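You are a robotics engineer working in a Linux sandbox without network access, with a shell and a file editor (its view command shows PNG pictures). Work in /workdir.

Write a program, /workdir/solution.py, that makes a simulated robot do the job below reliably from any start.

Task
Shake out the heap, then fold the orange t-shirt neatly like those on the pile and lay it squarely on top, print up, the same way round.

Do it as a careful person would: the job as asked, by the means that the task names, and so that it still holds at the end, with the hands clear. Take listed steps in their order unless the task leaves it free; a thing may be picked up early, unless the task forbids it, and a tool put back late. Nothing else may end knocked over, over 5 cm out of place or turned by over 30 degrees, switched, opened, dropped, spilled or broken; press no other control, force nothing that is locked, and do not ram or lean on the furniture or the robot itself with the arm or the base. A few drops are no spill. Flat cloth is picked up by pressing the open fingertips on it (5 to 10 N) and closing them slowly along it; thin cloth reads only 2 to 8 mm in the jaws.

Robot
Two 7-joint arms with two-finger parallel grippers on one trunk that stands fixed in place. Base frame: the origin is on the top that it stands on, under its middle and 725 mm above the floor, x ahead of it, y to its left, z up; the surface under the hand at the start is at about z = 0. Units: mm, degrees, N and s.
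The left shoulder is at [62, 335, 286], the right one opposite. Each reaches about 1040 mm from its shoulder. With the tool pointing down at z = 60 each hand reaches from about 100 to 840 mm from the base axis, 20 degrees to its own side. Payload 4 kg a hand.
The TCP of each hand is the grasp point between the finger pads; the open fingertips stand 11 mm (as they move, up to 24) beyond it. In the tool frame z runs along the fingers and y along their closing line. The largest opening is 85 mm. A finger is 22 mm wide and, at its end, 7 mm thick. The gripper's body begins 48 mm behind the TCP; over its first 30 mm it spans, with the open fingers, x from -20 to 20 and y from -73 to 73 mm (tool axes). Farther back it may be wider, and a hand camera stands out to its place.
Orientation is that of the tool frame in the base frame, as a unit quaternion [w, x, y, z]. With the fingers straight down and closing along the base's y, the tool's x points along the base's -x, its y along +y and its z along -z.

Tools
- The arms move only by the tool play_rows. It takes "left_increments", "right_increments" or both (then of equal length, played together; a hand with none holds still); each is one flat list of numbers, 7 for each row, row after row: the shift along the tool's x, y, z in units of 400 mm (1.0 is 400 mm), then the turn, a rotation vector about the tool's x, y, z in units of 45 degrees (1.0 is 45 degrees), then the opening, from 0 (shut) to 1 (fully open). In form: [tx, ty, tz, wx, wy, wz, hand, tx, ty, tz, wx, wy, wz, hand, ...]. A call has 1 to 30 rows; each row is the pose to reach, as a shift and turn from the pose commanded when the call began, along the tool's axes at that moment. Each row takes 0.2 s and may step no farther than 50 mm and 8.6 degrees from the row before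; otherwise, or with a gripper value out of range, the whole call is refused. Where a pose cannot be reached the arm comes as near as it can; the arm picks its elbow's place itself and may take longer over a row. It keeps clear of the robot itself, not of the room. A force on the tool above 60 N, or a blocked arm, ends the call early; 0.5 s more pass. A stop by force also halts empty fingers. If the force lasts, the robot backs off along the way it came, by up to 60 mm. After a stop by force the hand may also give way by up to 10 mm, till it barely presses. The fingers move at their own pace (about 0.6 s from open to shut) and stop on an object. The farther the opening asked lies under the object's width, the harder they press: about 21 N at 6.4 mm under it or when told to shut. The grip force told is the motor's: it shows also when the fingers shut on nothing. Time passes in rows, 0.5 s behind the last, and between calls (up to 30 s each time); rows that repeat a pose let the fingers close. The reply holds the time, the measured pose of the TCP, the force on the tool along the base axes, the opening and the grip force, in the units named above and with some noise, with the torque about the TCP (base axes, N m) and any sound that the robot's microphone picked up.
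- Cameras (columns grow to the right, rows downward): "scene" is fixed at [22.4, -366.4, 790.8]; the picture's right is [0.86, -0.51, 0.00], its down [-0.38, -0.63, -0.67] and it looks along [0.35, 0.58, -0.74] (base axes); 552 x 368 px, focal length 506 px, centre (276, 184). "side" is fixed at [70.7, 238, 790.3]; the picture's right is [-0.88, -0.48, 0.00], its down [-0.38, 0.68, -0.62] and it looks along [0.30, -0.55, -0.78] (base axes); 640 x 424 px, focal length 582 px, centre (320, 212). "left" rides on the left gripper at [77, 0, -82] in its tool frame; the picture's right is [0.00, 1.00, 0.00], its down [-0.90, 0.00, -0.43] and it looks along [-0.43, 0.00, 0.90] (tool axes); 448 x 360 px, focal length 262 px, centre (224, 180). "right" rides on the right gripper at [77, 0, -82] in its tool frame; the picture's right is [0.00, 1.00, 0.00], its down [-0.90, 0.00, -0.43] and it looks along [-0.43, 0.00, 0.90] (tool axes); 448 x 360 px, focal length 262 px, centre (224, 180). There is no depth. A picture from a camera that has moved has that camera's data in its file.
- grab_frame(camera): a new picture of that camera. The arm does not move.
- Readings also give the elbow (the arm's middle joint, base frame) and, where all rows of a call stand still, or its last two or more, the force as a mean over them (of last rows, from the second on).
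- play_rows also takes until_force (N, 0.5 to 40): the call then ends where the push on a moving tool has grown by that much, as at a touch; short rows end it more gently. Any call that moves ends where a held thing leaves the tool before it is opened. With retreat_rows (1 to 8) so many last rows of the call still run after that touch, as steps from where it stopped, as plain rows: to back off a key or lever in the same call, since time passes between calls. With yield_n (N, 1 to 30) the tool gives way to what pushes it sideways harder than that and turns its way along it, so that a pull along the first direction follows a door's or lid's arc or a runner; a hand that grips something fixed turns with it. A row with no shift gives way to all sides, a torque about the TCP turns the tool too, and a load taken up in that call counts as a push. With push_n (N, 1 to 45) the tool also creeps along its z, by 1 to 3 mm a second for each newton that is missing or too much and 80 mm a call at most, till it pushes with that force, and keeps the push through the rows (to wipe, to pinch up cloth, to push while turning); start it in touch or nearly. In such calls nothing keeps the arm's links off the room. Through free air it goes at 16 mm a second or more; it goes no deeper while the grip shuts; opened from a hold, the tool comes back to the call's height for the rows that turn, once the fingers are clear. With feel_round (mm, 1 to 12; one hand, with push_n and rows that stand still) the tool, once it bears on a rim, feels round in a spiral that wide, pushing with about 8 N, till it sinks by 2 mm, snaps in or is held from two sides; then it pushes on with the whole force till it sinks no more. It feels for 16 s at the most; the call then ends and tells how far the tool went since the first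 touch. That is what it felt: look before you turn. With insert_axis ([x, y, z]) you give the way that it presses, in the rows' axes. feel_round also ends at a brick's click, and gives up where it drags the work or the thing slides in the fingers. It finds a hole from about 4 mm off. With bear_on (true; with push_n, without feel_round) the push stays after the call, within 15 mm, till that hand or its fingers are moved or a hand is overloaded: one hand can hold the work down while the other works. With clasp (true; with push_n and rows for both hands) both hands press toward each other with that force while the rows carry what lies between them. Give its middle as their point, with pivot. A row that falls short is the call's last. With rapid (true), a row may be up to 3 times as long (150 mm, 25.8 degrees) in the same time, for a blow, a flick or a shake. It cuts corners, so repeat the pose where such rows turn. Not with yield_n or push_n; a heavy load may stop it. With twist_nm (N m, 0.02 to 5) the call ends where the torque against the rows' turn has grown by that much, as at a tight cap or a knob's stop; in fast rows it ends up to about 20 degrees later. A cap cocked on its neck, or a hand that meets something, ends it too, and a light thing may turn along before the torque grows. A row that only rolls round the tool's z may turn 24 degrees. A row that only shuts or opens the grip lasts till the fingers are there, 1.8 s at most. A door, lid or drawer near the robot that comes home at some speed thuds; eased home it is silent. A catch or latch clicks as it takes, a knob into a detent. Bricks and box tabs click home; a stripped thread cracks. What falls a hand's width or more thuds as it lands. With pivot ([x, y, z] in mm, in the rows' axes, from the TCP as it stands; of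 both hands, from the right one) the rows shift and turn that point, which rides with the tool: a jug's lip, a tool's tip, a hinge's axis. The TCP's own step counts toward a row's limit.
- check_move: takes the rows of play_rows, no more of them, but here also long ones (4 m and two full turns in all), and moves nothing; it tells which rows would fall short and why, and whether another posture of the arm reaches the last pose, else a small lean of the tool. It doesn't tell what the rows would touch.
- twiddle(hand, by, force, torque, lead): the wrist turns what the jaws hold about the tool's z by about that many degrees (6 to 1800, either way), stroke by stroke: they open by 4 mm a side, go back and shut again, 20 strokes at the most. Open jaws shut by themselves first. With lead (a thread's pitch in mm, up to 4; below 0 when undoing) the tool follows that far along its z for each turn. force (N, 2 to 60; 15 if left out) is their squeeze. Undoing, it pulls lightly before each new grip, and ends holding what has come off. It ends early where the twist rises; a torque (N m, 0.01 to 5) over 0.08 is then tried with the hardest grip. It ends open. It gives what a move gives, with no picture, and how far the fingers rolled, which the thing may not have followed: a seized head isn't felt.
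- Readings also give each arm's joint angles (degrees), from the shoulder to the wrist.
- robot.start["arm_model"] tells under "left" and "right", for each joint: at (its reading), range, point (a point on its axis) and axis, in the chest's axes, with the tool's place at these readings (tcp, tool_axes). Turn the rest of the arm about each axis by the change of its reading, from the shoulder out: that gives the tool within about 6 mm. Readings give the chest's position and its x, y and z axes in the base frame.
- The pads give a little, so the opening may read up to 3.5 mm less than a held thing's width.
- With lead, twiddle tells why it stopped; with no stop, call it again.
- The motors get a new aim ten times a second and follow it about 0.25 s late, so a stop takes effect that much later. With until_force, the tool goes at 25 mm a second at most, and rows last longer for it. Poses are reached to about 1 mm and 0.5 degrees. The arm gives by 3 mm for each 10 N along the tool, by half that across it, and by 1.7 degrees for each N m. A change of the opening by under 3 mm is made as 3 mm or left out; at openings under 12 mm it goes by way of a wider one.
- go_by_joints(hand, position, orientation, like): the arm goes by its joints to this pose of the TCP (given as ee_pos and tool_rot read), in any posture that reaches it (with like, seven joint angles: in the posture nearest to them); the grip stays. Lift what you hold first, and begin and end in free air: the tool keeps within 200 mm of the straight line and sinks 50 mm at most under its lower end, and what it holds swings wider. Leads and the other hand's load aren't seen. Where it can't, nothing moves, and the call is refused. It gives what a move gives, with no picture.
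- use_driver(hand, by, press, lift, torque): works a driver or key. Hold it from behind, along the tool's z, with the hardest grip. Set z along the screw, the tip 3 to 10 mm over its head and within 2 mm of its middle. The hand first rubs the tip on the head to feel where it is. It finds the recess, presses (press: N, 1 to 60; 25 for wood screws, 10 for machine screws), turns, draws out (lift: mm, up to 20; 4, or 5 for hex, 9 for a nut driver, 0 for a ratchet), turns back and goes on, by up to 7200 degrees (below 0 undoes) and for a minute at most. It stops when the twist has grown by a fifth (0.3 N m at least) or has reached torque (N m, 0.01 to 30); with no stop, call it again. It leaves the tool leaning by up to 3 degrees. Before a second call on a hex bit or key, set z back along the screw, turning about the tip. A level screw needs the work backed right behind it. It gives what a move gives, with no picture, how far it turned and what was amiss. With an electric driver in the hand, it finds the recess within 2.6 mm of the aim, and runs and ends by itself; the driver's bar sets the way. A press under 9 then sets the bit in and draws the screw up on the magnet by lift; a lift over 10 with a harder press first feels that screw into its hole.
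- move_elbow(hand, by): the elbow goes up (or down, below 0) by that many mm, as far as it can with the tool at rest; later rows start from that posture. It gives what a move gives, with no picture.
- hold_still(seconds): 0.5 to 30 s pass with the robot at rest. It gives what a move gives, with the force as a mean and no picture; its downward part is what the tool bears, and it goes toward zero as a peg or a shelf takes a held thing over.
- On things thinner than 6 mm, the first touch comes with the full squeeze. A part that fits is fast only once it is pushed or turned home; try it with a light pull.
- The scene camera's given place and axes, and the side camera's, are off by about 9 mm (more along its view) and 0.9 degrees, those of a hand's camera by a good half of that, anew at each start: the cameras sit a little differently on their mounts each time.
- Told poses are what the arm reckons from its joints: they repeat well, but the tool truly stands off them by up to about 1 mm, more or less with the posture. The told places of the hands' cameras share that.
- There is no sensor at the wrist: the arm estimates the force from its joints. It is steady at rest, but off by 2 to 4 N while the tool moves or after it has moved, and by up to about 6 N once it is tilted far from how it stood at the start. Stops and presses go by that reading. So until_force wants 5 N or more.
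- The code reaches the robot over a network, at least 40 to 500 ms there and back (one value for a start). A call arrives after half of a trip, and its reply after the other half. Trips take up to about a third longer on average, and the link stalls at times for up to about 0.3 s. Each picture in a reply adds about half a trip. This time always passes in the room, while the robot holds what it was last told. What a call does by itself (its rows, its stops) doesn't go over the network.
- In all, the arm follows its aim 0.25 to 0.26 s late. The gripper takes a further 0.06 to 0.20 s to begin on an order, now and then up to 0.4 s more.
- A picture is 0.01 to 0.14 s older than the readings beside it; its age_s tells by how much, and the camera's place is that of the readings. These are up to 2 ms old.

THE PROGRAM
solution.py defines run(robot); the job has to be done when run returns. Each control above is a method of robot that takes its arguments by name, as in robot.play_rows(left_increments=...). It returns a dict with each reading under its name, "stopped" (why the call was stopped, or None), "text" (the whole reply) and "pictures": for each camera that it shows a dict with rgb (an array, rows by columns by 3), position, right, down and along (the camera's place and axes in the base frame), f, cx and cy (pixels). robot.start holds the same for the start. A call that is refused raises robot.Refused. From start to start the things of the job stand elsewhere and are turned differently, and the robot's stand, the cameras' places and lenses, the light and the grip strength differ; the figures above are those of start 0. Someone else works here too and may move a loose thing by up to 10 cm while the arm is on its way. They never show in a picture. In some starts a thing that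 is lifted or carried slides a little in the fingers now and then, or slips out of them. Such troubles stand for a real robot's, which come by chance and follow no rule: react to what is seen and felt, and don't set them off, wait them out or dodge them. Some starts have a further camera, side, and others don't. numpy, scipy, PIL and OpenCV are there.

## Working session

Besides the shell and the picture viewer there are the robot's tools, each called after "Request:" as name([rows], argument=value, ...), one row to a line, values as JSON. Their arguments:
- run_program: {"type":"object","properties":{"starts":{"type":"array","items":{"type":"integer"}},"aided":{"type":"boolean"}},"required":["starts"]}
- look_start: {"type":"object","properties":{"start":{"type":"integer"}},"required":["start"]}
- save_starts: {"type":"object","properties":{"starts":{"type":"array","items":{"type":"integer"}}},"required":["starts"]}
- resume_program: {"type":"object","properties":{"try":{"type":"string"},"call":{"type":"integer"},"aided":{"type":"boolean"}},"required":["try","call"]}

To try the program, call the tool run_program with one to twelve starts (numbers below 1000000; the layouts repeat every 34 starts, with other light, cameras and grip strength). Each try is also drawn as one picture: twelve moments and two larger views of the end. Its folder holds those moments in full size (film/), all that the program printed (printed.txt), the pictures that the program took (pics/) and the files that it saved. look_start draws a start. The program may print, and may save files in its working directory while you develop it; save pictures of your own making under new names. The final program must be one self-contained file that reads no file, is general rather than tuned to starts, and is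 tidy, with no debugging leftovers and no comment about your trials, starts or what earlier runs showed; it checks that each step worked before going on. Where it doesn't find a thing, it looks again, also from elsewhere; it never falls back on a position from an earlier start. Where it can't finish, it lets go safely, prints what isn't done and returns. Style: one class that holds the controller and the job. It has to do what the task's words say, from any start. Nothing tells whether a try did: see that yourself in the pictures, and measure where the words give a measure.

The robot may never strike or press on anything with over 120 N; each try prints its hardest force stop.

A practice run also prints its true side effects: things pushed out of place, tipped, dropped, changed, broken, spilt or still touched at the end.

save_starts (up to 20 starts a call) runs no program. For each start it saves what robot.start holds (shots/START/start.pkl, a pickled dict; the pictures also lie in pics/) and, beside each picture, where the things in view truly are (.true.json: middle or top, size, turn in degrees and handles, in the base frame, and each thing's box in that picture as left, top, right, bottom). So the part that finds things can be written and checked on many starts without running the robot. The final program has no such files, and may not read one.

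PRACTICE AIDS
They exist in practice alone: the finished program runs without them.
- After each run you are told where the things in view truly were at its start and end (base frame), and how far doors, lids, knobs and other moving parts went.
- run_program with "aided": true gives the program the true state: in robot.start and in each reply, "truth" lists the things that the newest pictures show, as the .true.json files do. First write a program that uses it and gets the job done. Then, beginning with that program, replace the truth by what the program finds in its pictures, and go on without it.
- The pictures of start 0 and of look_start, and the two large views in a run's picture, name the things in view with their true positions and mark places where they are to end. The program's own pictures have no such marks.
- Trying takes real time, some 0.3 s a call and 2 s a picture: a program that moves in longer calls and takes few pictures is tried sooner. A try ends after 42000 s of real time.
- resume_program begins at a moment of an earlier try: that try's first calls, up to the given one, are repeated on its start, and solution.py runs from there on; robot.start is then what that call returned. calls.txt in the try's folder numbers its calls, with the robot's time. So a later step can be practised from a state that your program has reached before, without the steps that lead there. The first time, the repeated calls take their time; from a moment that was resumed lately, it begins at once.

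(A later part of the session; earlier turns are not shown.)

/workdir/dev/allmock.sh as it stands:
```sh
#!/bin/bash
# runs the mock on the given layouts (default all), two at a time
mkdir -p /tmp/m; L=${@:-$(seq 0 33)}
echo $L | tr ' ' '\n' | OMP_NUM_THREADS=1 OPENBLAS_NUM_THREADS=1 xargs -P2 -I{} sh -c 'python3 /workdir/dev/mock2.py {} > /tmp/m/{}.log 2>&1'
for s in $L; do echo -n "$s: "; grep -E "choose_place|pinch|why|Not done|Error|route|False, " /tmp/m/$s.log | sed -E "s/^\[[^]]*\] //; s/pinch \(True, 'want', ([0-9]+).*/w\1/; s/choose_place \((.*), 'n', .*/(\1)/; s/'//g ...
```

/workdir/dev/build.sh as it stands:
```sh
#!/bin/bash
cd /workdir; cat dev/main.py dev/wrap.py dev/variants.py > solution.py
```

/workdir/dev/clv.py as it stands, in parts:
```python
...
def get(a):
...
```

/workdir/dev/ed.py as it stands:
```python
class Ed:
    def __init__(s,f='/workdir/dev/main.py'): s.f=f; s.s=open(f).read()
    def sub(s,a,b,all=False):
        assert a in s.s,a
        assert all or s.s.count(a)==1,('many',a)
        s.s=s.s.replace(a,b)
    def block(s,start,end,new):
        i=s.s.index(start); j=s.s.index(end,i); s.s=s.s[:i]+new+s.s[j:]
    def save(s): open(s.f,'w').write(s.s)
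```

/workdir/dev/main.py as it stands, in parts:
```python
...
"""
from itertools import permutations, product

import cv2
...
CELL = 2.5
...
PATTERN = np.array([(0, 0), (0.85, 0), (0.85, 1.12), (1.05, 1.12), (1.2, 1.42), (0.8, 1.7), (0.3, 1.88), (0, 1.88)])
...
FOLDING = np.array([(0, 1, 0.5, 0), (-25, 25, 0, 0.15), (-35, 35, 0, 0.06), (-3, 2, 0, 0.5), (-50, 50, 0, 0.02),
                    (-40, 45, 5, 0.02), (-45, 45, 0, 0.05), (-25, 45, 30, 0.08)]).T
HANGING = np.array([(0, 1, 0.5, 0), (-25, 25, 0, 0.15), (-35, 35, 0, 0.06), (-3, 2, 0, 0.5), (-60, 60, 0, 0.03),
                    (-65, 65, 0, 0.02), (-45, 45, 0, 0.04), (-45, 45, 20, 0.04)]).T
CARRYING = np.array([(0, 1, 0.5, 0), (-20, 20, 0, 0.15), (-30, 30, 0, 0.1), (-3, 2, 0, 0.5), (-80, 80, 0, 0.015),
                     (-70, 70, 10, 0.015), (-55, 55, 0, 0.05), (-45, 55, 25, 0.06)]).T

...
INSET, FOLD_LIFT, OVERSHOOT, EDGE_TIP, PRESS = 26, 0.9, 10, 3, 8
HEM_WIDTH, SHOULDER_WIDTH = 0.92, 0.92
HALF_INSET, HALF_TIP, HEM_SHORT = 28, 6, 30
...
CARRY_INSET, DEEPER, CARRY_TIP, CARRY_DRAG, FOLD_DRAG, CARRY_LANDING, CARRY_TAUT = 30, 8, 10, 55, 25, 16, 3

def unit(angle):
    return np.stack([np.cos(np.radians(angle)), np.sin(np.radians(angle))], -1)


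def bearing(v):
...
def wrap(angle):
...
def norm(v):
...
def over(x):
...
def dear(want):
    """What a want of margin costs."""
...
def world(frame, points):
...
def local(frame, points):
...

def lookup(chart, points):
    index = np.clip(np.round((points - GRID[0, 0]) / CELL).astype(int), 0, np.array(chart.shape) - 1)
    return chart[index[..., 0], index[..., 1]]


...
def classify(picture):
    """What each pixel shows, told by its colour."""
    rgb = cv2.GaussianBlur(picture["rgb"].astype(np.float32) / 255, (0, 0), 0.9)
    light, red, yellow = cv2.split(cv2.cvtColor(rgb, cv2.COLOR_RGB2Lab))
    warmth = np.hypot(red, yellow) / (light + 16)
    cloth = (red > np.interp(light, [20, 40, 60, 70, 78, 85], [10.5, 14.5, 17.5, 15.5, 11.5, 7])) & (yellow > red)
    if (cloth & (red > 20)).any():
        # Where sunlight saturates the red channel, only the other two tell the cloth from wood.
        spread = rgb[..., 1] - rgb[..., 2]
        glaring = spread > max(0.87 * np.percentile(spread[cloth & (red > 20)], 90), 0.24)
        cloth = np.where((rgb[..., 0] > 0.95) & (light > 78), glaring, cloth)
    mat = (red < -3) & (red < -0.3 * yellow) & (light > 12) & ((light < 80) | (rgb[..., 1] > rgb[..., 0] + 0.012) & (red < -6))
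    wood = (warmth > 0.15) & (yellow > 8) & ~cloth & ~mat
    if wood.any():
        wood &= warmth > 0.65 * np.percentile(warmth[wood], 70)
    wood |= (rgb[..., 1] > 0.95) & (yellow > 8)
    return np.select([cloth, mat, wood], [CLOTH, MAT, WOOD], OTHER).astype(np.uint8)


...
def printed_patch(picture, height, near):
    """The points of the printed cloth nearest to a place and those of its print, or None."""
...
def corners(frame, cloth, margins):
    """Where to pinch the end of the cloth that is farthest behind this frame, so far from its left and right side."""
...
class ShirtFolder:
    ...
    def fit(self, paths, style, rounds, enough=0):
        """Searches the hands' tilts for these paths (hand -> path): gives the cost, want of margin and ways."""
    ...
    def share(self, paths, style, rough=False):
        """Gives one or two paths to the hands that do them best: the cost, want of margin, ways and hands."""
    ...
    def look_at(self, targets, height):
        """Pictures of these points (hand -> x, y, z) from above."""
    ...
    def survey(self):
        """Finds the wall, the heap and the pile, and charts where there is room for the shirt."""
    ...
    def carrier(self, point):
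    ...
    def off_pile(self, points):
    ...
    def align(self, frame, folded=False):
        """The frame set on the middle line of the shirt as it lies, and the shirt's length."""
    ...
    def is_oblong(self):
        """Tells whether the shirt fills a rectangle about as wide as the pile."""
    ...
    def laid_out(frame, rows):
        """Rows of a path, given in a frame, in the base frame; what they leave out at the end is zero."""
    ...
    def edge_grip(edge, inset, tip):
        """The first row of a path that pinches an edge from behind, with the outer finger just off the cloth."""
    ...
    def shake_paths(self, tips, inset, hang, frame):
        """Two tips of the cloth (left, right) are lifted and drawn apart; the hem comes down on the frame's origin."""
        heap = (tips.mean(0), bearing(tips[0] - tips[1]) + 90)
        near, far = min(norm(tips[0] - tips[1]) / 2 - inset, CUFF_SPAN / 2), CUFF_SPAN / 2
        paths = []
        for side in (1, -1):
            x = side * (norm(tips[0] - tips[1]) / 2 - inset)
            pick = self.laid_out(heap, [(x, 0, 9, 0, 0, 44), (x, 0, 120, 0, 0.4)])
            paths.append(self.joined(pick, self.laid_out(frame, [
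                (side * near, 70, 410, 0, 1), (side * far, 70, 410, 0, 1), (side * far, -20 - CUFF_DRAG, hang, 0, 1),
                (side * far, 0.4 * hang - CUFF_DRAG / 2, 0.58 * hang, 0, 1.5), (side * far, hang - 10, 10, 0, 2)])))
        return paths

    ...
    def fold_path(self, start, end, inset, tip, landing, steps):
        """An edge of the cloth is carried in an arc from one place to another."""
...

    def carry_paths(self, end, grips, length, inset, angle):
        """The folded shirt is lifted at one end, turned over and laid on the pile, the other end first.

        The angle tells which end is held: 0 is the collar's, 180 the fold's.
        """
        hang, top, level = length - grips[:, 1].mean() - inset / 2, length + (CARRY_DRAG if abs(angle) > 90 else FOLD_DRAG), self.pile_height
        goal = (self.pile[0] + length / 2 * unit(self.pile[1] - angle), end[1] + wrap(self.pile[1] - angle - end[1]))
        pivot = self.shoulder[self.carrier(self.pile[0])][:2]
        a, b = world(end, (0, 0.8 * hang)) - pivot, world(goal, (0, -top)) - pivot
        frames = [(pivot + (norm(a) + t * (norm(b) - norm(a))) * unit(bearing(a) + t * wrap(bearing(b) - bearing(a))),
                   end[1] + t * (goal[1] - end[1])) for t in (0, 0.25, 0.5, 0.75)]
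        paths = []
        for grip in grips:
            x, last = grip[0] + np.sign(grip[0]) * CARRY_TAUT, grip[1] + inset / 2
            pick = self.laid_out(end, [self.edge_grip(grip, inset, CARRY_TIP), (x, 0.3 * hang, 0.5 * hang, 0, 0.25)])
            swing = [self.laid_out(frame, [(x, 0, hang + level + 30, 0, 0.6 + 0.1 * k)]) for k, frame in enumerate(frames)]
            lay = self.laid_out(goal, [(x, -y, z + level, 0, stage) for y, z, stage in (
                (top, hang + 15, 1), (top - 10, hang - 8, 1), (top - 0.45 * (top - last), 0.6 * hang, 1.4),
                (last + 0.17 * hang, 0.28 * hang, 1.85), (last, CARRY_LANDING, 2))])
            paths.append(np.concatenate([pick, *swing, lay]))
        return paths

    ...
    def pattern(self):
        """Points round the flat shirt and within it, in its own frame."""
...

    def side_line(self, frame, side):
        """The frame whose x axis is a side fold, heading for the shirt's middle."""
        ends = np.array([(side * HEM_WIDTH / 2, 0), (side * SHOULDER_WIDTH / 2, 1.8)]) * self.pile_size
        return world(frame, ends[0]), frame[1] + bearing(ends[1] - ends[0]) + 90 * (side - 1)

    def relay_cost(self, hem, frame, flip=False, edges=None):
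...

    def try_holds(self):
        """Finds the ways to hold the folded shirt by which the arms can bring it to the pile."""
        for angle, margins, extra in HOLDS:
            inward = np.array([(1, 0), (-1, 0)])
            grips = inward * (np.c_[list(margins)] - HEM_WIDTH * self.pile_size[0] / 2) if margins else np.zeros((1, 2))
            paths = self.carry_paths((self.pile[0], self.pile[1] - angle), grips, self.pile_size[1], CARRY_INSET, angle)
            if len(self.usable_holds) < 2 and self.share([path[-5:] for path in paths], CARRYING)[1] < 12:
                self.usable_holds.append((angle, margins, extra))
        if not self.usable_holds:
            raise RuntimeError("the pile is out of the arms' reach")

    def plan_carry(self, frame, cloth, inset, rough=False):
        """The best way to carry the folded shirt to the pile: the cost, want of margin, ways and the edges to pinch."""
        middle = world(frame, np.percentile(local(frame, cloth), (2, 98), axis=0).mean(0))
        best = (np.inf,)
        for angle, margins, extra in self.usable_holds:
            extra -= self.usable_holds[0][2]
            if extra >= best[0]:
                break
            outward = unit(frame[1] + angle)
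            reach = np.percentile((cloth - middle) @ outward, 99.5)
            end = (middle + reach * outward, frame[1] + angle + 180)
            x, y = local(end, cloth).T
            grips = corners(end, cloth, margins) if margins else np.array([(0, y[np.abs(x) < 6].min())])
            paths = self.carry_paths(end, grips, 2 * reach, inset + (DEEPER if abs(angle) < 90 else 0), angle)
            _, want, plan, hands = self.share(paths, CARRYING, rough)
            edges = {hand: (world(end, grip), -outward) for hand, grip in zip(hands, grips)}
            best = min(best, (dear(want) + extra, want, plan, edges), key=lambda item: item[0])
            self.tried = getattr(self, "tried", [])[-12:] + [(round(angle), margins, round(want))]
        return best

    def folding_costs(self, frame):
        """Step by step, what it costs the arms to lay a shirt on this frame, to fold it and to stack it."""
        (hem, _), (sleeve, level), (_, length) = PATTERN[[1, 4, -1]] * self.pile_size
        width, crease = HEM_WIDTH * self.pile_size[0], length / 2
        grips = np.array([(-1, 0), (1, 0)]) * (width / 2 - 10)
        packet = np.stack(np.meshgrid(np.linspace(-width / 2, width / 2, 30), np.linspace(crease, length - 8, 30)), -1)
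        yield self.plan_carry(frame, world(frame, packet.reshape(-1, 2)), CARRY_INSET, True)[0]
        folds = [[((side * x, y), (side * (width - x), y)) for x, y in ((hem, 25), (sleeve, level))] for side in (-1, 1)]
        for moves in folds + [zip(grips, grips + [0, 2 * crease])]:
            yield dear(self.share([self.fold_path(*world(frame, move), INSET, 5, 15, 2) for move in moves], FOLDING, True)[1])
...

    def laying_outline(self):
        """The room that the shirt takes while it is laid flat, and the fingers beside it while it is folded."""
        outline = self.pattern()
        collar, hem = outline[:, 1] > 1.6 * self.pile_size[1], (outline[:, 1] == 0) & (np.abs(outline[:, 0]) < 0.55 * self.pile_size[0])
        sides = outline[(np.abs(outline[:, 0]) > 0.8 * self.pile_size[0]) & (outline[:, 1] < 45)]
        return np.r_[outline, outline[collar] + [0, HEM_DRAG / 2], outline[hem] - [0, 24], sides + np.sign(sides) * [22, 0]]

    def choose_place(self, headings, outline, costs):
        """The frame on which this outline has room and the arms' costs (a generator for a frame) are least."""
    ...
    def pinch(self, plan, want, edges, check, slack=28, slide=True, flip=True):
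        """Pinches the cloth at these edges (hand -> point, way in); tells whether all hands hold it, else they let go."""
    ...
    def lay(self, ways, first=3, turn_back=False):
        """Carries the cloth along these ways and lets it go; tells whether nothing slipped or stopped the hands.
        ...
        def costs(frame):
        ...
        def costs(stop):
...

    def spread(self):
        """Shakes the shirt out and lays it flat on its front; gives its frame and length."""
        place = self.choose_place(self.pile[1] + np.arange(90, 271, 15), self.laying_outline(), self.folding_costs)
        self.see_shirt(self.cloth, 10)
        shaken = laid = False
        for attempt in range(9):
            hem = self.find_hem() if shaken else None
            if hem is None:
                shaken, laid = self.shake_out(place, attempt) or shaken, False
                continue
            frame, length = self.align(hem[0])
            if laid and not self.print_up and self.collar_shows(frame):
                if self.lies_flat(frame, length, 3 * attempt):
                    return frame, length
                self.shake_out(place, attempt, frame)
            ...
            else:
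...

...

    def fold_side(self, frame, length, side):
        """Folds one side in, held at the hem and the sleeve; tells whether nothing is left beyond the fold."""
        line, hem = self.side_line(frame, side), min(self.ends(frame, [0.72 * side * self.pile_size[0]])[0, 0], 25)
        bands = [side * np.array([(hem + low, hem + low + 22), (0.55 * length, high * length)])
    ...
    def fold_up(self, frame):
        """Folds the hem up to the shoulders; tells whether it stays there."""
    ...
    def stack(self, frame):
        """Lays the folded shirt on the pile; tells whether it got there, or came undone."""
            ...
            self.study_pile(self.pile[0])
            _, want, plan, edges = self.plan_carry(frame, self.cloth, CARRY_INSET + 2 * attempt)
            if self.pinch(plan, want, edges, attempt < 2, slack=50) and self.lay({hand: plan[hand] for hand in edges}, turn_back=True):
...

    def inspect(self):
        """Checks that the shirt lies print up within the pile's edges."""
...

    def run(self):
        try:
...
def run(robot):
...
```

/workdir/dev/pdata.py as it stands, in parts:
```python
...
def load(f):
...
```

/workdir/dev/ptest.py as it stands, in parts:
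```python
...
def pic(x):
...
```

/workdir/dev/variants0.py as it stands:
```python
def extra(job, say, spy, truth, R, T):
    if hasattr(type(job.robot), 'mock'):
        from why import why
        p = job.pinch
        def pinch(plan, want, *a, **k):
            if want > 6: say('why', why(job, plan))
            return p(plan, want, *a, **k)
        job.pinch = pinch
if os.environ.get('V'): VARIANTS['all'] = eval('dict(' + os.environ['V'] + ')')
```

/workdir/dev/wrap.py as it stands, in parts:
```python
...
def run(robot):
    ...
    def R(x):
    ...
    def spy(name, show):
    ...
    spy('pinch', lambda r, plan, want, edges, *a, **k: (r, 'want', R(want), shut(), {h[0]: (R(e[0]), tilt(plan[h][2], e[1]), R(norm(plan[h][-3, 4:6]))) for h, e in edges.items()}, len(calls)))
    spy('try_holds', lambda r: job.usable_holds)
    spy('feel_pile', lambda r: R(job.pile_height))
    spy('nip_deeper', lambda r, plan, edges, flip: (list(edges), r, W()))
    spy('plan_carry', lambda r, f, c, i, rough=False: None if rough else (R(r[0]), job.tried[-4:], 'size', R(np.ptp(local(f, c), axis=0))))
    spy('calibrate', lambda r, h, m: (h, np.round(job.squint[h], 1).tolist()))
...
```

```bash
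cd /workdir; python3 - <<'E'
import sys; sys.path.insert(0,'dev')
from ed import Ed
e=Ed('dev/main.py')
e.sub("wood |= (rgb[..., 1] > 0.95) & (yellow > 8)","wood |= (rgb[..., 0] > 0.985) & (rgb[..., 1] > 0.95) & (yellow > 12)")
e.sub("(-70, 70, 10, 0.015), (-55, 55, 0, 0.05), (-45, 55, 25, 0.06)]).T","(-70, 70, 10, 0.015), (-55, 55, 0, 0.05), (-45, 55, 40, 0.08)]).T")
e.save()
E
cat > /tmp/t.py <<'E'
import sys; sys.path.insert(0,'/workdir/dev')
from ptest import *
A=[]
for x in D:
    job,p=pic(x); t=x['T']['top']; fr=(np.array(t['centre'][:2]),t['yaw']+90); r=printed_patch(p,48,fr[0])
    if r is None: print('none',x['f']); continue
    A.append(len(r[1])*CELL**2)
print(np.percentile(A,(0,5,50,100)))
E
python3 /tmp/t.py; cat dev/why.py; sed -i 's/n=\[a for a in k if .increments. in a\]\[0\]; k\[n\]=k\[n\]\[:7\*14\]/n=[a for a in k if "increments" in a][0]; k[n]=k[n][:7*18]/' dev/mock2.py; export OMP_NUM_THREADS=1 OPENBLAS_NUM_THREADS=1; (WHY=1 H='[(0,(12,12)),(0,(18,18)),(180,(12,12))]' timeout 550 python3 dev/hold.py $(seq 0 2 33) > /tmp/h0 2>&1 & WHY=1 H='[(0,(12,12)),(0,(18,18)),(180,(12,12))]' timeout 550 python3 dev/hold.py $(seq 1 2 33) > /tmp/h1 2>&1; wait); sort -n /tmp/h0 /tmp/h1 | cut -c1-260
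```

```text
[5168.75  5251.875 5800.    6606.25 ]
import sys; sys.path.insert(0,'/workdir/dev')
from main import *
import main, mock2
def parts(job,hand,q):
    balls=job.balls(hand,q); x,y,z=np.moveaxis(balls,-1,0); along,wall=np.moveaxis(-local(job.wall,balls[...,:2]),-1,0)
    P={'wall':wall-RADII-(2*np.abs(q[...,2:3])+3*over(35-np.abs(q[...,5:6])))*ELBOW_SHARE,'sill':np.sqrt(over(wall-62)**2+over(np.abs(z-185)-20)**2+over(job.sill-along)**2)-RADII,
       'foot':np.sqrt(over(np.abs(x+25)-65)**2+y**2+over(z-100)**2)-32-RADII,'mast':np.hypot(np.hypot(x+.3*over(z-110),y),over(z-900))-22-RADII}
    for side,s in job.shoulder.items():
        g=np.minimum(np.hypot(norm(balls[...,:2]-s[:2]),over(z-s[2]))-55,norm(balls-s)-78)-RADII
        if side==hand: g[...,11:]=999
        P['base'+side[0]]=g
    P['table']=z+15-RADII; P['things']=np.hypot(lookup(job.things,balls[...,:2]),over(z-45))+15-RADII; P['table'][...,0]=P['things'][...,0]=999
    low,high=job.arm[hand]['range'].T; P['joint']=np.minimum(q-low,high-q)*[3,3,3,7,3,4,3]; P['stretch']=2*(q[...,3:4]-12); P['wrist']=14+np.abs(q[...,5:6])
    return P
def why(job,plan):
    out=[]; B={}
    for h,w in plan.items():
        poses=between(w,120,30); q=job.track(h,job.solve(h,w[0]),poses); B[h]=job.balls(h,q)
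        for k,v in parts(job,h,q).items():
            if v.min()<21:
                i,j=np.unravel_index(v.argmin(),v.shape); out.append(f'{h[0]}:{k}{j}@{norm(w[:,:3]-poses[i,:3]).argmin()}/{len(w)}={v.min():.0f}')
        m=norm(job.chain(h,q)[0]-poses[:,:3]).max(); jp=np.abs(np.diff(q,axis=0)).max(initial=0)
        if m>4: out.append(f'{h[0]}:miss{m:.0f}')
        if jp>57: out.append(f'{h[0]}:jump{jp:.0f}')
    a=job.apart(*[job.rate(h,w[None],np.zeros(1))[3][0] for h,w in plan.items()]); t=np.arange(len(a))/2
    if a.min()<21: out.append(f'apart@{t[a.argmin()]:.1f}={a.min():.0f}')
    return ' '.join(out)
0 [ 352. -415.] 61 0(12, 12)=0 | 0(18, 18)=0 | 180(12, 12)=0
1 [ 148. -541.] 356 0(12, 12)=31 l:baser1@3/9=-9 l:stretch0@0/9=-9 l:miss9 | 0(18, 18)=30 l:baser5@2/9=-8 l:stretch0@3/9=-7 l:miss13 | 180(12, 12)=19 l:baser4@6/9=3 l:stretch0@8/9=3 l:miss13
2 [ 346. -418.] 48 0(12, 12)=0 | 0(18, 18)=0 | 180(12, 12)=0
3 [ 102. -513.] 358 0(12, 12)=13 l:baser5@0/9=9 l:stretch0@3/9=11 r:joint3@6/9=19 apart@6.5=9 | 0(18, 18)=17 l:baser5@0/9=5 l:stretch0@3/9=6 apart@6.0=13 | 180(12, 12)=5
4 [ 465. -537.] 15 0(12, 12)=0 | 0(18, 18)=0 | 180(12, 12)=0
5 [ 227. -156.] 358 0(12, 12)=0 | 0(18, 18)=0 | 180(12, 12)=0
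6 [ 557. -546.] 45 0(12, 12)=0 | 0(18, 18)=0 | 180(12, 12)=0
7 [ 224. -158.] 3 0(12, 12)=2 | 0(18, 18)=0 | 180(12, 12)=0
8 [ 381. -515.] 57 0(12, 12)=0 | 0(18, 18)=0 | 180(12, 12)=0
9 [ 321. -572.] 24 0(12, 12)=0 | 0(18, 18)=0 | 180(12, 12)=0
10 [ 403. -359.] 48 0(12, 12)=0 | 0(18, 18)=0 | 180(12, 12)=0
11 [ 373. -451.] 72 0(12, 12)=0 | 0(18, 18)=0 | 180(12, 12)=0
12 [ 454. -491.] 58 0(12, 12)=0 | 0(18, 18)=0 | 180(12, 12)=0
13 [ 200. -624.] 358 0(12, 12)=0 | 0(18, 18)=0 | 180(12, 12)=0
14 [ 319. -442.] 53 0(12, 12)=0 | 0(18, 18)=0 | 180(12, 12)=0
15 [ 159. -635.] 19 0(12, 12)=3 | 0(18, 18)=0 | 180(12, 12)=1
16 [ 390. -429.] 51 0(12, 12)=0 | 0(18, 18)=0 | 180(12, 12)=0
17 [ 452. -531.] 68 0(12, 12)=0 | 0(18, 18)=0 | 180(12, 12)=0
18 [ 379. -420.] 36 0(12, 12)=0 | 0(18, 18)=0 | 180(12, 12)=0
19 [ 304. -421.] 40 0(12, 12)=0 | 0(18, 18)=0 | 180(12, 12)=0
20 [ 418. -423.] 66 0(12, 12)=0 | 0(18, 18)=0 | 180(12, 12)=0
21 [ -94. -648.] 16 0(12, 12)=4 | 0(18, 18)=6 | 180(12, 12)=9 l:mast13@3/9=13 l:baser5@2/9=14 l:stretch0@0/9=17
22 [ 156. -573.] 358 0(12, 12)=17 l:baser5@2/9=5 l:stretch0@4/9=5 | 0(18, 18)=15 l:baser1@1/9=7 l:stretch0@0/9=7 | 180(12, 12)=0
23 [ -80. -524.] 2 0(12, 12)=16 l:mast13@8/9=6 l:baser1@8/9=6 l:wrist0@4/9=16 l:miss9 | 0(18, 18)=10 l:mast13@7/9=15 l:baser2@8/9=12 l:wrist0@4/9=19 l:miss10 | 180(12, 12)=36 l:mast13@1/9=-12 l:baser3@3/9=-14 l:stretch0@1/9=-7 l:miss28
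24 [ 316. -436.] 48 0(12, 12)=0 | 0(18, 18)=0 | 180(12, 12)=0
25 [ 323. -459.] 67 0(12, 12)=0 | 0(18, 18)=0 | 180(12, 12)=0
26 [ 367. -437.] 58 0(12, 12)=0 | 0(18, 18)=0 | 180(12, 12)=0
27 [ 388. -440.] 69 0(12, 12)=0 | 0(18, 18)=0 | 180(12, 12)=0
28 [ 350. -410.] 55 0(12, 12)=0 | 0(18, 18)=0 | 180(12, 12)=0
29 [ 381. -419.] 47 0(12, 12)=0 | 0(18, 18)=0 | 180(12, 12)=0
30 [ 434. -438.] 63 0(12, 12)=0 | 0(18, 18)=0 | 180(12, 12)=0
31 [ 416. -448.] 17 0(12, 12)=0 | 0(18, 18)=0 | 180(12, 12)=0
32 [ 357. -380.] 49 0(12, 12)=0 | 0(18, 18)=0 | 180(12, 12)=0
33 [ 396. -414.] 31 0(12, 12)=0 | 0(18, 18)=0 | 180(12, 12)=0
```

```bash
cd /workdir; RES=1.7 SKIP=-5 N=6 W=460 python3 dev/stages.py /tmp/a.jpg 016 137 157 159; for s in 137 157 159; do grep "choose_place\|plan_carry\|align" runs/016_start$s/log.txt | cut -c1-170 | tr '\n' ';'; grep "pinch" runs/016_start$s/log.txt | tail -1; done
```

```text
[ 388  38.4] choose_place ([308, 10], 476, 'room', 54, [20, 0, 0, 0, 0], 'n', 0);[ 494  80.1] choose_place ([400, -45], 120, 'room', 72, [0, 0], 'n', 0);[2035 160.1] align [[[428, -195], 99.4], 355];[2584 200.4] align [[[412, -216], 113.5], 432];[3751 284.0] align [[[411, -221], 112.1], 436];[4367 360.3] pinch (True, 'want', 0, [(85.1, 361), (7.2, 27)], {'r': ([330, -30], 'l-10p2', 27)}, 100)
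[ 461  58.0] choose_place ([154, -135], 253, 'room', -24, [20, 7, 0, 9, 11], 'n', 0);[ 675 102.5] choose_place ([225, -227], 194, 'room', 20, [1, 5], 'n', 0);[ 890 148.7] choose_place ([221, -231], 192, 'room', 14, [0, 4], 'n', 0);[1079 194.7] choose_place ([224, -218], 195, 'room', 12, [1, 3], 'n', 0);[3104 291.6] align [[[334, -169], 189.0], 287];[4727 360.9] align [[[225, 115], 257.7], 427];[4900 360.9] choose_place ([231, -67], 270, 'room', 15, [5, 60], 'n', 0);[6045 437.7] align [[[233, 189], 272.0], 435];[6242 437.7] choose_place ([253, -19], 268, 'room', 2, [13, 261], 'n', 0);[6851 516.9] align [[[264, 239], 267.9], 432];[6997 516.9] choose_place ([262, -64], 291, 'room', -18, [35, 14], 'n', 0);[7396 587.5] align [[[169, 173], 290.0], 420];[8443 649.1] align [[[238, 107], 251.9], 420];[10377 724.3] align [[[240, 113], 251.7], 431];[11245 804.1] pinch (True, 'want', 0, [(85.2, 360), (7.8, 33)], {'r': ([176, -72], 'l-10p0', 25)}, 186)
[ 607  66.7] choose_place ([135, -134], 609, 'room', -22, [20, 42, 0, 8, 175], 'n', 0);[ 903 108.0] choose_place ([177, -1], 189, 'room', 12, [3, 32], 'n', 0);[1195 155.3] choose_place ([212, -184], 180, 'room', 10, [18, 26], 'n', 0);[3534 279.2] align [[[331, -185], 172.7], 279];[4749 338.4] align [[[240, 94], 245.9], 403];[5763 426.9] align [[[238, 100], 246.5], 421];[6365 534.6] pinch (True, 'want', 0, [(85.3, 360), (4.4, 30)], {'r': ([154, -76], 'l-10p0', 26)}, 119)
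```

View /tmp/a.jpg

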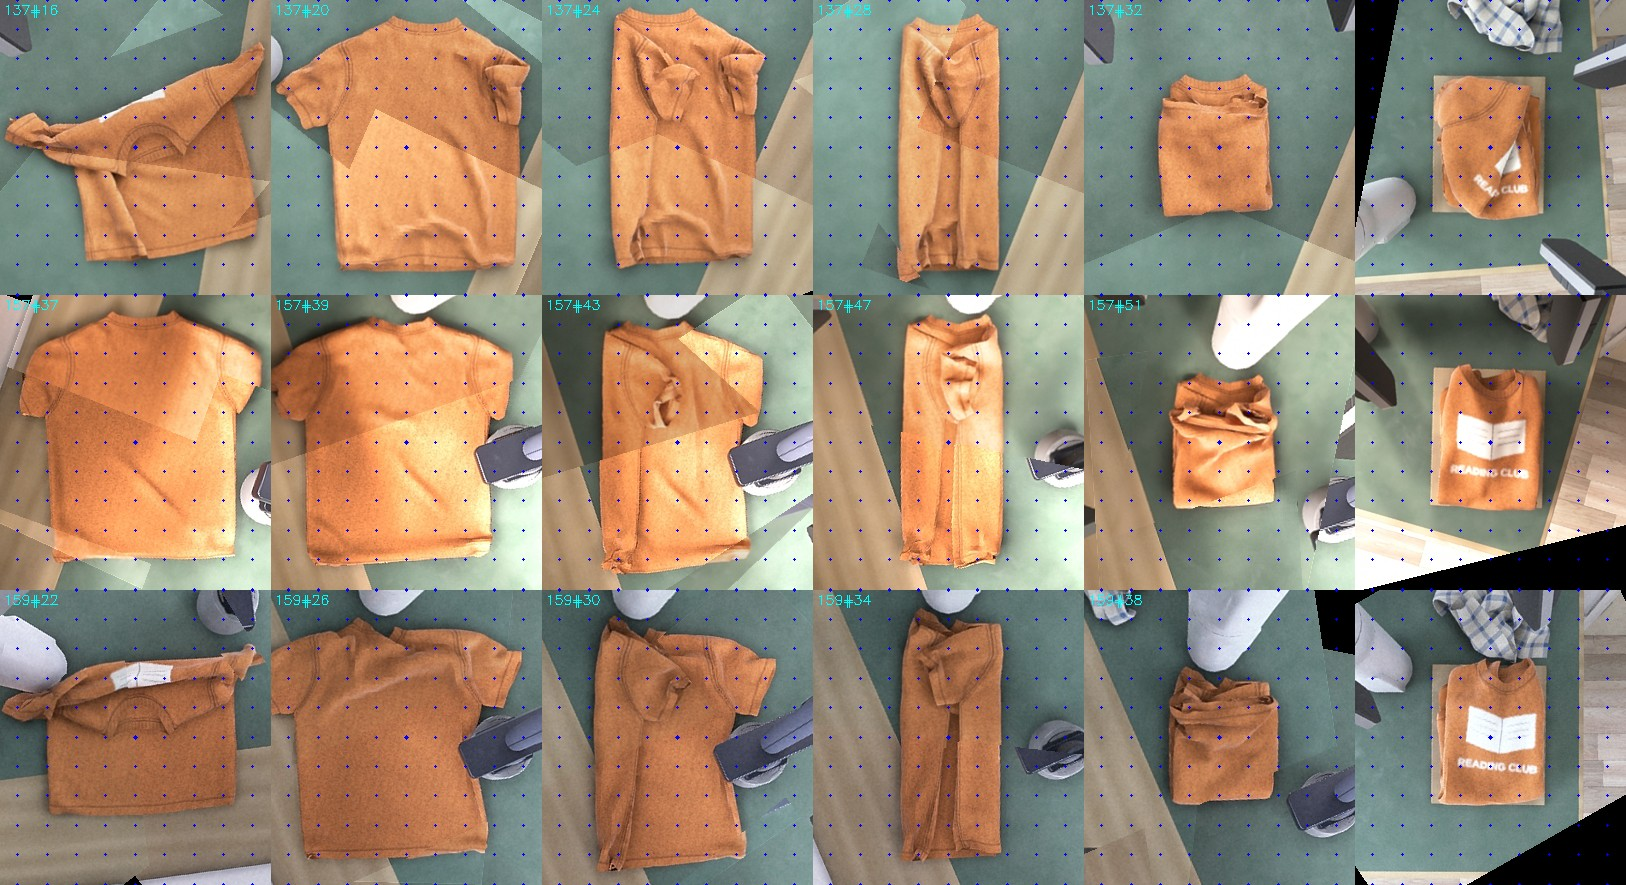

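```bash
cd /workdir; python3 - <<'E'
import sys; sys.path.insert(0,'dev')
from ed import Ed
e=Ed('dev/main.py')
e.sub("from itertools import permutations, product\n","from collections import namedtuple\nfrom itertools import permutations, product\n")
e.block("HEM_WIDTH, SHOULDER_WIDTH = ","\n\ndef unit(",'''HALF_INSET, HALF_TIP, HEM_SHORT = 28, 6, 36
CARRY_LANDING, CARRY_TAUT = 16, 3

# A way to hold the folded shirt: at which end (0 is the collar's, 180 the fold's), how far from its sides (None is
# one hand in the middle), how deep and how far tipped the pinch is, how far the free end is dragged on the pile,
# the shares of the pile's width to fold the hem and the shoulders to, and what choosing it costs.
Hold = namedtuple("Hold", "end margins inset tip drag widths cost")
BY_SHOULDERS = Hold(0, (17, 17), 38, 16, 25, (0.96, 0.96), 0)
BY_FOLD = Hold(180, (12, 12), 30, 10, 55, (0.92, 0.87), 14)
HOLDS = [BY_SHOULDERS, BY_FOLD, BY_FOLD._replace(margins=(12, 42), cost=18), BY_FOLD._replace(margins=(42, 12), cost=18)]
ONE_HANDED = BY_FOLD._replace(margins=None, widths=(1.0, 1.0), cost=55)
''')
e.sub("def carry_paths(self, end, grips, length, inset, angle):","def carry_paths(self, end, grips, length, hold):")
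e.sub('''        """The folded shirt is lifted at one end, turned over and laid on the pile, the other end first.

        The angle tells which end is held: 0 is the collar's, 180 the fold's.
        """
        hang, top, level = length - grips[:, 1].mean() - inset / 2, length + (CARRY_DRAG if abs(angle) > 90 else FOLD_DRAG), self.pile_height
        goal = (self.pile[0] + length / 2 * unit(self.pile[1] - angle), end[1] + wrap(self.pile[1] - angle - end[1]))
''','''        """The folded shirt is lifted at one end, turned over and laid on the pile, the other end first."""
        hang, top, level = length - grips[:, 1].mean() - hold.inset / 2, length + hold.drag, self.pile_height
        goal = (self.pile[0] + length / 2 * unit(self.pile[1] - hold.end), end[1] + wrap(self.pile[1] - hold.end - end[1]))
''')
e.sub("grip[1] + inset / 2\n            pick = self.laid_out(end, [self.edge_grip(grip, inset, CARRY_TIP)","grip[1] + hold.inset / 2\n            pick = self.laid_out(end, [self.edge_grip(grip, hold.inset, hold.tip)")
e.sub('''    def side_line(self, frame, side):
        """The frame whose x axis is a side fold, heading for the shirt's middle."""
        ends = np.array([(side * HEM_WIDTH / 2, 0), (side * SHOULDER_WIDTH / 2, 1.8)]) * self.pile_size
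''','''    def side_line(self, frame, side, widths):
        """The frame whose x axis is a side fold, heading for the shirt's middle."""
        ends = np.c_[np.multiply(widths, side / 2), (0, 1.8)] * self.pile_size
''')
e.block("    def try_holds(self):","    def laying_outline(",'''    def try_holds(self):
        """Finds the ways to hold the folded shirt by which the arms can lay it on the pile."""
        for hold in HOLDS:
            grips = np.array([(1, 0), (-1, 0)]) * (np.c_[list(hold.margins)] - hold.widths[1] * self.pile_size[0] / 2)
            paths = self.carry_paths((self.pile[0], self.pile[1] - hold.end), grips, self.pile_size[1], hold)
            if len(self.usable_holds) < 2 and self.share([path[-5:] for path in paths], CARRYING)[1] < 12:
                self.usable_holds.append(hold)
        self.usable_holds.append(ONE_HANDED)

    def plan_carry(self, frame, cloth, rough=False):
        """The best way to carry the folded shirt to the pile: the cost, want of margin, ways, edges to pinch and hold."""
        middle = world(frame, np.percentile(local(frame, cloth), (2, 98), axis=0).mean(0))
        best = (np.inf,)
        for hold in self.usable_holds:
            extra = hold.cost - self.usable_holds[0].cost
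            if extra >= best[0]:
                break
            outward = unit(frame[1] + hold.end)
            reach = np.percentile((cloth - middle) @ outward, 99.5)
            end = (middle + reach * outward, frame[1] + hold.end + 180)
            x, y = local(end, cloth).T
            grips = corners(end, cloth, hold.margins) if hold.margins else np.array([(0, y[np.abs(x) < 6].min())])
            _, want, plan, hands = self.share(self.carry_paths(end, grips, 2 * reach, hold), CARRYING, rough)
            edges = {hand: (world(end, grip), -outward) for hand, grip in zip(hands, grips)}
            best = min(best, (dear(want) + extra, want, plan, edges, hold), key=lambda item: item[0])
        return best

    def packet(self, frame):
        """Points of the folded shirt as it will lie, if it lies flat on this frame."""
        points = np.array(list(product(np.linspace(-0.47, 0.47, 30), np.linspace(0.87, 1.85, 30))))
        return world(frame, points * self.pile_size)

    def folding_costs(self, frame):
        """Step by step, what it costs the arms to lay a shirt on this frame, to fold it and to stack it."""
        (hem, _), (sleeve, level), (_, length) = PATTERN[[1, 4, -1]] * self.pile_size
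        width = 0.94 * self.pile_size[0]
        grips = np.array([(-1, 0), (1, 0)]) * (width / 2 - 10)
        yield self.plan_carry(frame, self.packet(frame), True)[0]
        folds = [[((side * x, y), (side * (width - x), y)) for x, y in ((hem, 25), (sleeve, level))] for side in (-1, 1)]
        for moves in folds + [zip(grips, grips + [0, length - 20])]:
            yield dear(self.share([self.fold_path(*world(frame, move), INSET, 5, 15, 2) for move in moves], FOLDING, True)[1])
        yield self.relay_cost(frame, frame)

''')
e.sub("def fold_side(self, frame, length, side):","def fold_side(self, frame, length, side, widths):")
e.sub("self.side_line(frame, side), min","self.side_line(frame, side, widths), min")
e.sub("_, want, plan, edges = self.plan_carry(frame, self.cloth, CARRY_INSET + 2 * attempt)","_, want, plan, edges, _ = self.plan_carry(frame, self.cloth)")
e.block("    def inspect(self):","    def run(self):",'''    def lies_neatly(self):
        """Tells whether the shirt lies on the pile, within its edges, with the print where the pile's is."""
        for height in (380, 450):
            picture, = self.look_at({self.carrier(self.pile[0]): np.r_[self.pile[0], self.pile_height]}, height)
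            seen = printed_patch(picture, self.pile_height + 15, self.pile[0])
            if seen is not None:
                points, printed = seen
                aside, along = np.abs(local(self.pile, printed).mean(0) - local(self.pile, self.pile_print).mean(0))
                turn = np.abs(wrap(2 * (axis_of(printed) - axis_of(self.pile_print)))) / 2
                if self.off_pile(points).max() < 30 and aside < 25 and along < 45 and turn < 15 and len(printed) > 0.75 * len(self.pile_print):
                    return True
        return False

    def take_back(self, place):
        """Lifts a shirt that lies badly off the pile and lets it down on the free place."""
        hand, middle = self.carrier(self.pile[0]), world(place, self.pattern()).mean(0)
        pivot = self.shoulder[hand][:2]
        for spot in world(self.pile, [(0, 20), (0, -50), (45, 70), (-45, 70)]):
            arc = swung(pivot, spot, middle, np.linspace(0, 1, 5))
            rows = [(*spot, self.pile_height + 25, 0, 0, 50)] + [(*point, 450, 0, 1) for point in arc] + [(*middle, 40, 0, 2)]
            path = self.laid_out((np.zeros(2), 90), rows)
            path[:, 3] = np.unwrap(bearing(path[:, :2] - pivot), period=360) + 90
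            _, want, plan = self.fit({hand: path}, HANGING, 8)
            if self.pinch(plan, want, {hand: (spot, np.zeros(2))}, False, slide=False):
                self.lay({hand: plan[hand]})
                self.cloth = world(place, self.pattern())
                return
        raise RuntimeError("it lies badly there and can't be taken off again")

    def work(self):
        self.survey()
        self.try_holds()
        place = self.choose_place(self.pile[1] + np.arange(90, 271, 15), self.laying_outline(), self.folding_costs)
        for attempt in range(3):
            frame, length = self.spread(place)
            hold = self.plan_carry(frame, self.packet(frame))[-1]
            if all(self.fold_side(frame, length, side, hold.widths) for side in (-1, 1)) and self.is_oblong():
                frame, _ = self.align(frame, folded=True)
                if self.fold_up(frame) and self.stack(frame):
                    if self.lies_neatly():
                        return
                    if attempt < 2:
                        self.take_back(place)
        raise RuntimeError("its folds don't stay")

''')
e.sub('''    def spread(self):
        """Shakes the shirt out and lays it flat on its front; gives its frame and length."""
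        place = self.choose_place(self.pile[1] + np.arange(90, 271, 15), self.laying_outline(), self.folding_costs)
''','''    def spread(self, place):
        """Shakes the shirt out and lays it flat on its front at this place; gives its frame and length."""
''')
e.sub('''def lookup(chart, points):''','''def swung(pivot, start, end, shares):
    """Points on the way from one place to another, round a pivot."""
    a, b, shares = start - pivot, end - pivot, np.array(shares)
    return pivot + (norm(a) + shares * (norm(b) - norm(a)))[:, None] * unit(bearing(a) + shares * wrap(bearing(b) - bearing(a)))


def axis_of(points):
    """The bearing of the line along which these points spread the most."""
    return bearing(np.linalg.eigh(np.cov(points.T))[1][:, 1])


def lookup(chart, points):''')
e.block("        a, b = world(end, (0, 0.8 * hang)) - pivot","        paths = []\n        for grip in grips:",'''        shares = np.arange(4) / 4
        frames = list(zip(swung(pivot, world(end, (0, 0.8 * hang)), world(goal, (0, -top)), shares), end[1] + shares * (goal[1] - end[1])))
''')
e.save()
e=Ed('dev/wrap.py')
e.sub("spy('plan_carry', lambda r, f, c, i, rough=False: None if rough else (R(r[0]), job.tried[-4:], 'size', R(np.ptp(local(f, c), axis=0))))","spy('plan_carry', lambda r, f, c, rough=False: None if rough else (R(r[1]), r[-1].end, r[-1].margins, 'size', R(np.ptp(local(f, c), axis=0))))\n    spy('lies_neatly', lambda r: r)\n    spy('take_back', lambda r, p: '')")
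e.sub("lambda r: job.usable_holds)","lambda r: [h[:2] for h in job.usable_holds])")
e.save()
E
grep -n "def pinch" -A28 dev/main.py | head -5; cat > /tmp/t.py <<'E'
# the final check on the last pictures of earlier runs
import sys,glob,re,os,pickle; sys.path.insert(0,'/workdir/dev')
from clv import *
from main import *
for b,sts in (('016',(136,141,151,158,168,143,137,157,159)),('019',(170,171,172,182,185,173,176,183,195))):
    for st in sts:
        d=f'/workdir/runs/{b}_start{st}'; n=len(pickle.load(open(d+'/squints.pkl','rb'))); S=pickle.load(open(d+'/squints.pkl','rb'))
        m=re.findall(r"study_pile \(\[\[(.*?), (.*?)\], (.*?)\]",open(d+'/log.txt').read())[-1]; pile=(np.array([float(m[0]),float(m[1])]),float(m[2]))
        p=get(f'{b}:{st}:{n}'); p['cx']+=S[-1][0]; p['cy']+=S[-1][1]; seen=printed_patch(p,62,pile[0])
        if seen is None: print(st,None); continue
        pts,pr=seen; l=local(pile,pts)
        print(st,'off',round(norm(over(np.abs(l)-[94.5,114.5])).max()),l.min(0).round(),l.max(0).round(),'print',local(pile,pr).mean(0).round(),'turn',round(wrap(2*(axis_of(pr)-pile[1]-90))/2),len(pr))
E
python3 /tmp/t.py
```

```text
1059:    def pinch(self, plan, want, edges, check, slack=28, slide=True, flip=True):
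1060-        """Pinches the cloth at these edges (hand -> point, way in); tells whether all hands hold it, else they let go."""
1061-        if want > CLEARANCE + 5:
1062-            raise RuntimeError("the cloth lies out of the arms' reach")
1063-        for hand, (edge, inward) in edges.items():
136 off 12 [-107. -120.] [ 90. 116.] print [-12. -14.] turn 5 1016
141 off 13 [-108. -126.] [105. 119.] print [-16.  -8.] turn 1 1012
151 off 17 [-107. -131.] [101. 115.] print [ -1. -12.] turn 2 990
158 off 9 [-102. -123.] [102. 123.] print [-13. -16.] turn 5 1028
168 off 18 [-102. -114.] [113. 112.] print [ -2. -10.] turn -2 1016
143 off 21 [-114. -130.] [115. 122.] print [ -1. -16.] turn 6 1018
137 None
157 off 16 [ -90. -114.] [ 89. 130.] print [-2.  8.] turn -6 1025
159 off 17 [ -88. -114.] [ 90. 132.] print [17. 10.] turn -7 1095
170 off 3 [ -88. -105.] [ 97. 117.] print [ -1. -25.] turn 6 982
171 off 11 [-106. -115.] [ 98. 114.] print [-13. -15.] turn 7 969
172 off 3 [ -97. -102.] [ 93. 114.] print [  4. -19.] turn -2 957
182 off 1 [ -88. -100.] [ 85. 116.] print [  1. -18.] turn -4 1047
185 off 0 [ -95. -100.] [ 87. 114.] print [ -8. -28.] turn 1 987
173 off 75 [-170. -106.] [ 86. 119.] print [ 8. -3.] turn -15 865
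176 off 117 [-212. -101.] [ 83. 121.] print [-115.   10.] turn 61 551
183 off 90 [-184. -126.] [ 81. 131.] print [-95.  34.] turn 65 551
195 None
```

```bash
cd /workdir; python3 - <<'E'
import pickle,numpy as np,sys
sys.path.insert(0,'dev')
from main import *
for st,k in ((137,100),(157,186),(159,119)):
    C=pickle.load(open(f'runs/016_start{st}/calls.pkl','rb')); print(st); h='right'; inw=None
    for i in range(k,k+3):
        name,a,r=C[i]; prev=C[i-1][2]
        if h+'_increments' not in a: continue
        R=Rotation.from_quat(np.roll(prev[h+'_tool_rot'],-1)); p=np.array(prev[h+'_ee_pos'])
        if inw is None:
            d=np.array(C[k-1][2][h+'_ee_pos'])-C[k-2][2][h+'_ee_pos']; inw=np.sign(R.as_matrix()[:,1]@np.r_[d[:2],0])
        out=[]
        for row in np.reshape(a[h+'_increments'],(-1,7))[::3]:
            M=(R*Rotation.from_rotvec(row[3:6]*45,degrees=True)).as_matrix(); q=p+R.apply(row[:3]*400)
            out.append(f"({q[0]:.0f},{q[1]:.0f},{q[2]:.0f}) h{bearing(inw*M[:,1]):.0f} l{-np.degrees(np.arcsin(inw*M[2,1])):.0f} p{np.degrees(np.arcsin(M[2,0])):.0f}")
        print('  ',' '.join(out))
E
cp dev/variants0.py dev/variants.py; dev/build.sh; timeout 560 dev/allmock.sh 3 22 7 25
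```

```text
137
   (318,3,53) h113 l-6 p0 (303,30,130) h112 l4 p6 (284,72,209) h112 l6 p11 (264,115,288) h111 l9 p16 (300,81,314) h115 l10 p18 (364,9,314) h122 l10 p19 (414,-68,313) h129 l11 p21 (436,-154,313) h135 l12 p22 (458,-240,313) h142 l13 p23 (438,-332,313) h150 l13 p25
   (418,-424,312) h157 l14 p26 (354,-502,303) h166 l15 p28 (301,-554,273) h172 l15 p30 (218,-546,216) h172 l18 p23 (134,-537,164) h173 l21 p16 (59,-530,108) h174 l24 p10
   (41,-529,87) h174 l25 p8 (24,-533,193) h174 l25 p8
157
   (166,-106,64) h-109 l-9 p-0 (153,-142,154) h-109 l-9 p-0 (140,-182,231) h-109 l-13 p0 (126,-223,309) h-109 l-17 p0 (211,-266,309) h-123 l-20 p0 (245,-347,308) h-133 l-22 p0 (240,-428,308) h-142 l-24 p0 (216,-508,308) h-151 l-26 p1 (137,-563,298) h-159 l-28 p1 (74,-603,269) h-165 l-29 p1
   (7,-622,226) h-165 l-16 p0 (-61,-642,184) h-165 l-2 p0 (-130,-661,143) h-165 l12 p-0 (-190,-679,86) h-165 l25 p-1
   (-189,-679,86) h-164 l25 p-0 (-205,-683,192) h-164 l25 p-0
159
   (140,-105,55) h-114 l-9 p0 (130,-130,128) h-114 l-9 p0 (110,-175,216) h-114 l-15 p0 (90,-221,304) h-114 l-21 p1 (170,-247,303) h-130 l-25 p1 (221,-331,303) h-147 l-28 p1 (207,-414,302) h-160 l-31 p1 (155,-483,294) h-172 l-33 p1 (97,-525,263) h179 l-35 p1 (26,-525,220) h180 l-21 p1
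   (-45,-525,179) h180 l-5 p0 (-118,-525,138) h180 l11 p-0 (-181,-525,81) h180 l26 p-1
   (-180,-526,80) h180 l26 p-1 (-198,-526,186) h180 l26 p-1
3: ([334,-62],602,room,55,[41,0,0,0,0]) ([400,-45],180,room,125,[0,0]) w0 w0 w0 R[l,l,r],17 w0 R[l,r,l],24 w0 w0 [ 483 278.0]
22: ([325,-45],598,room,50,[0,1,0,0,0]) ([400,-45],120,room,78,[1,2]) w0 w0 w0 w0 R[l,r,r,l],22 w0 w1 [  45 320.3]
7: ([421,326],103,room,52,[14,3,3,0,0]) ([400,180],150,room,52,[0,0]) w1 w0 w0 R[l,l,r],18 w0 w0 w0 [ 203 275.6]
25: ([252,-36],163,room,20,[15,1,0,0,0]) ([385,-30],225,room,51,[1,1]) w0 w0 w0 w0 w0 w0 [ 227 286.1]
```

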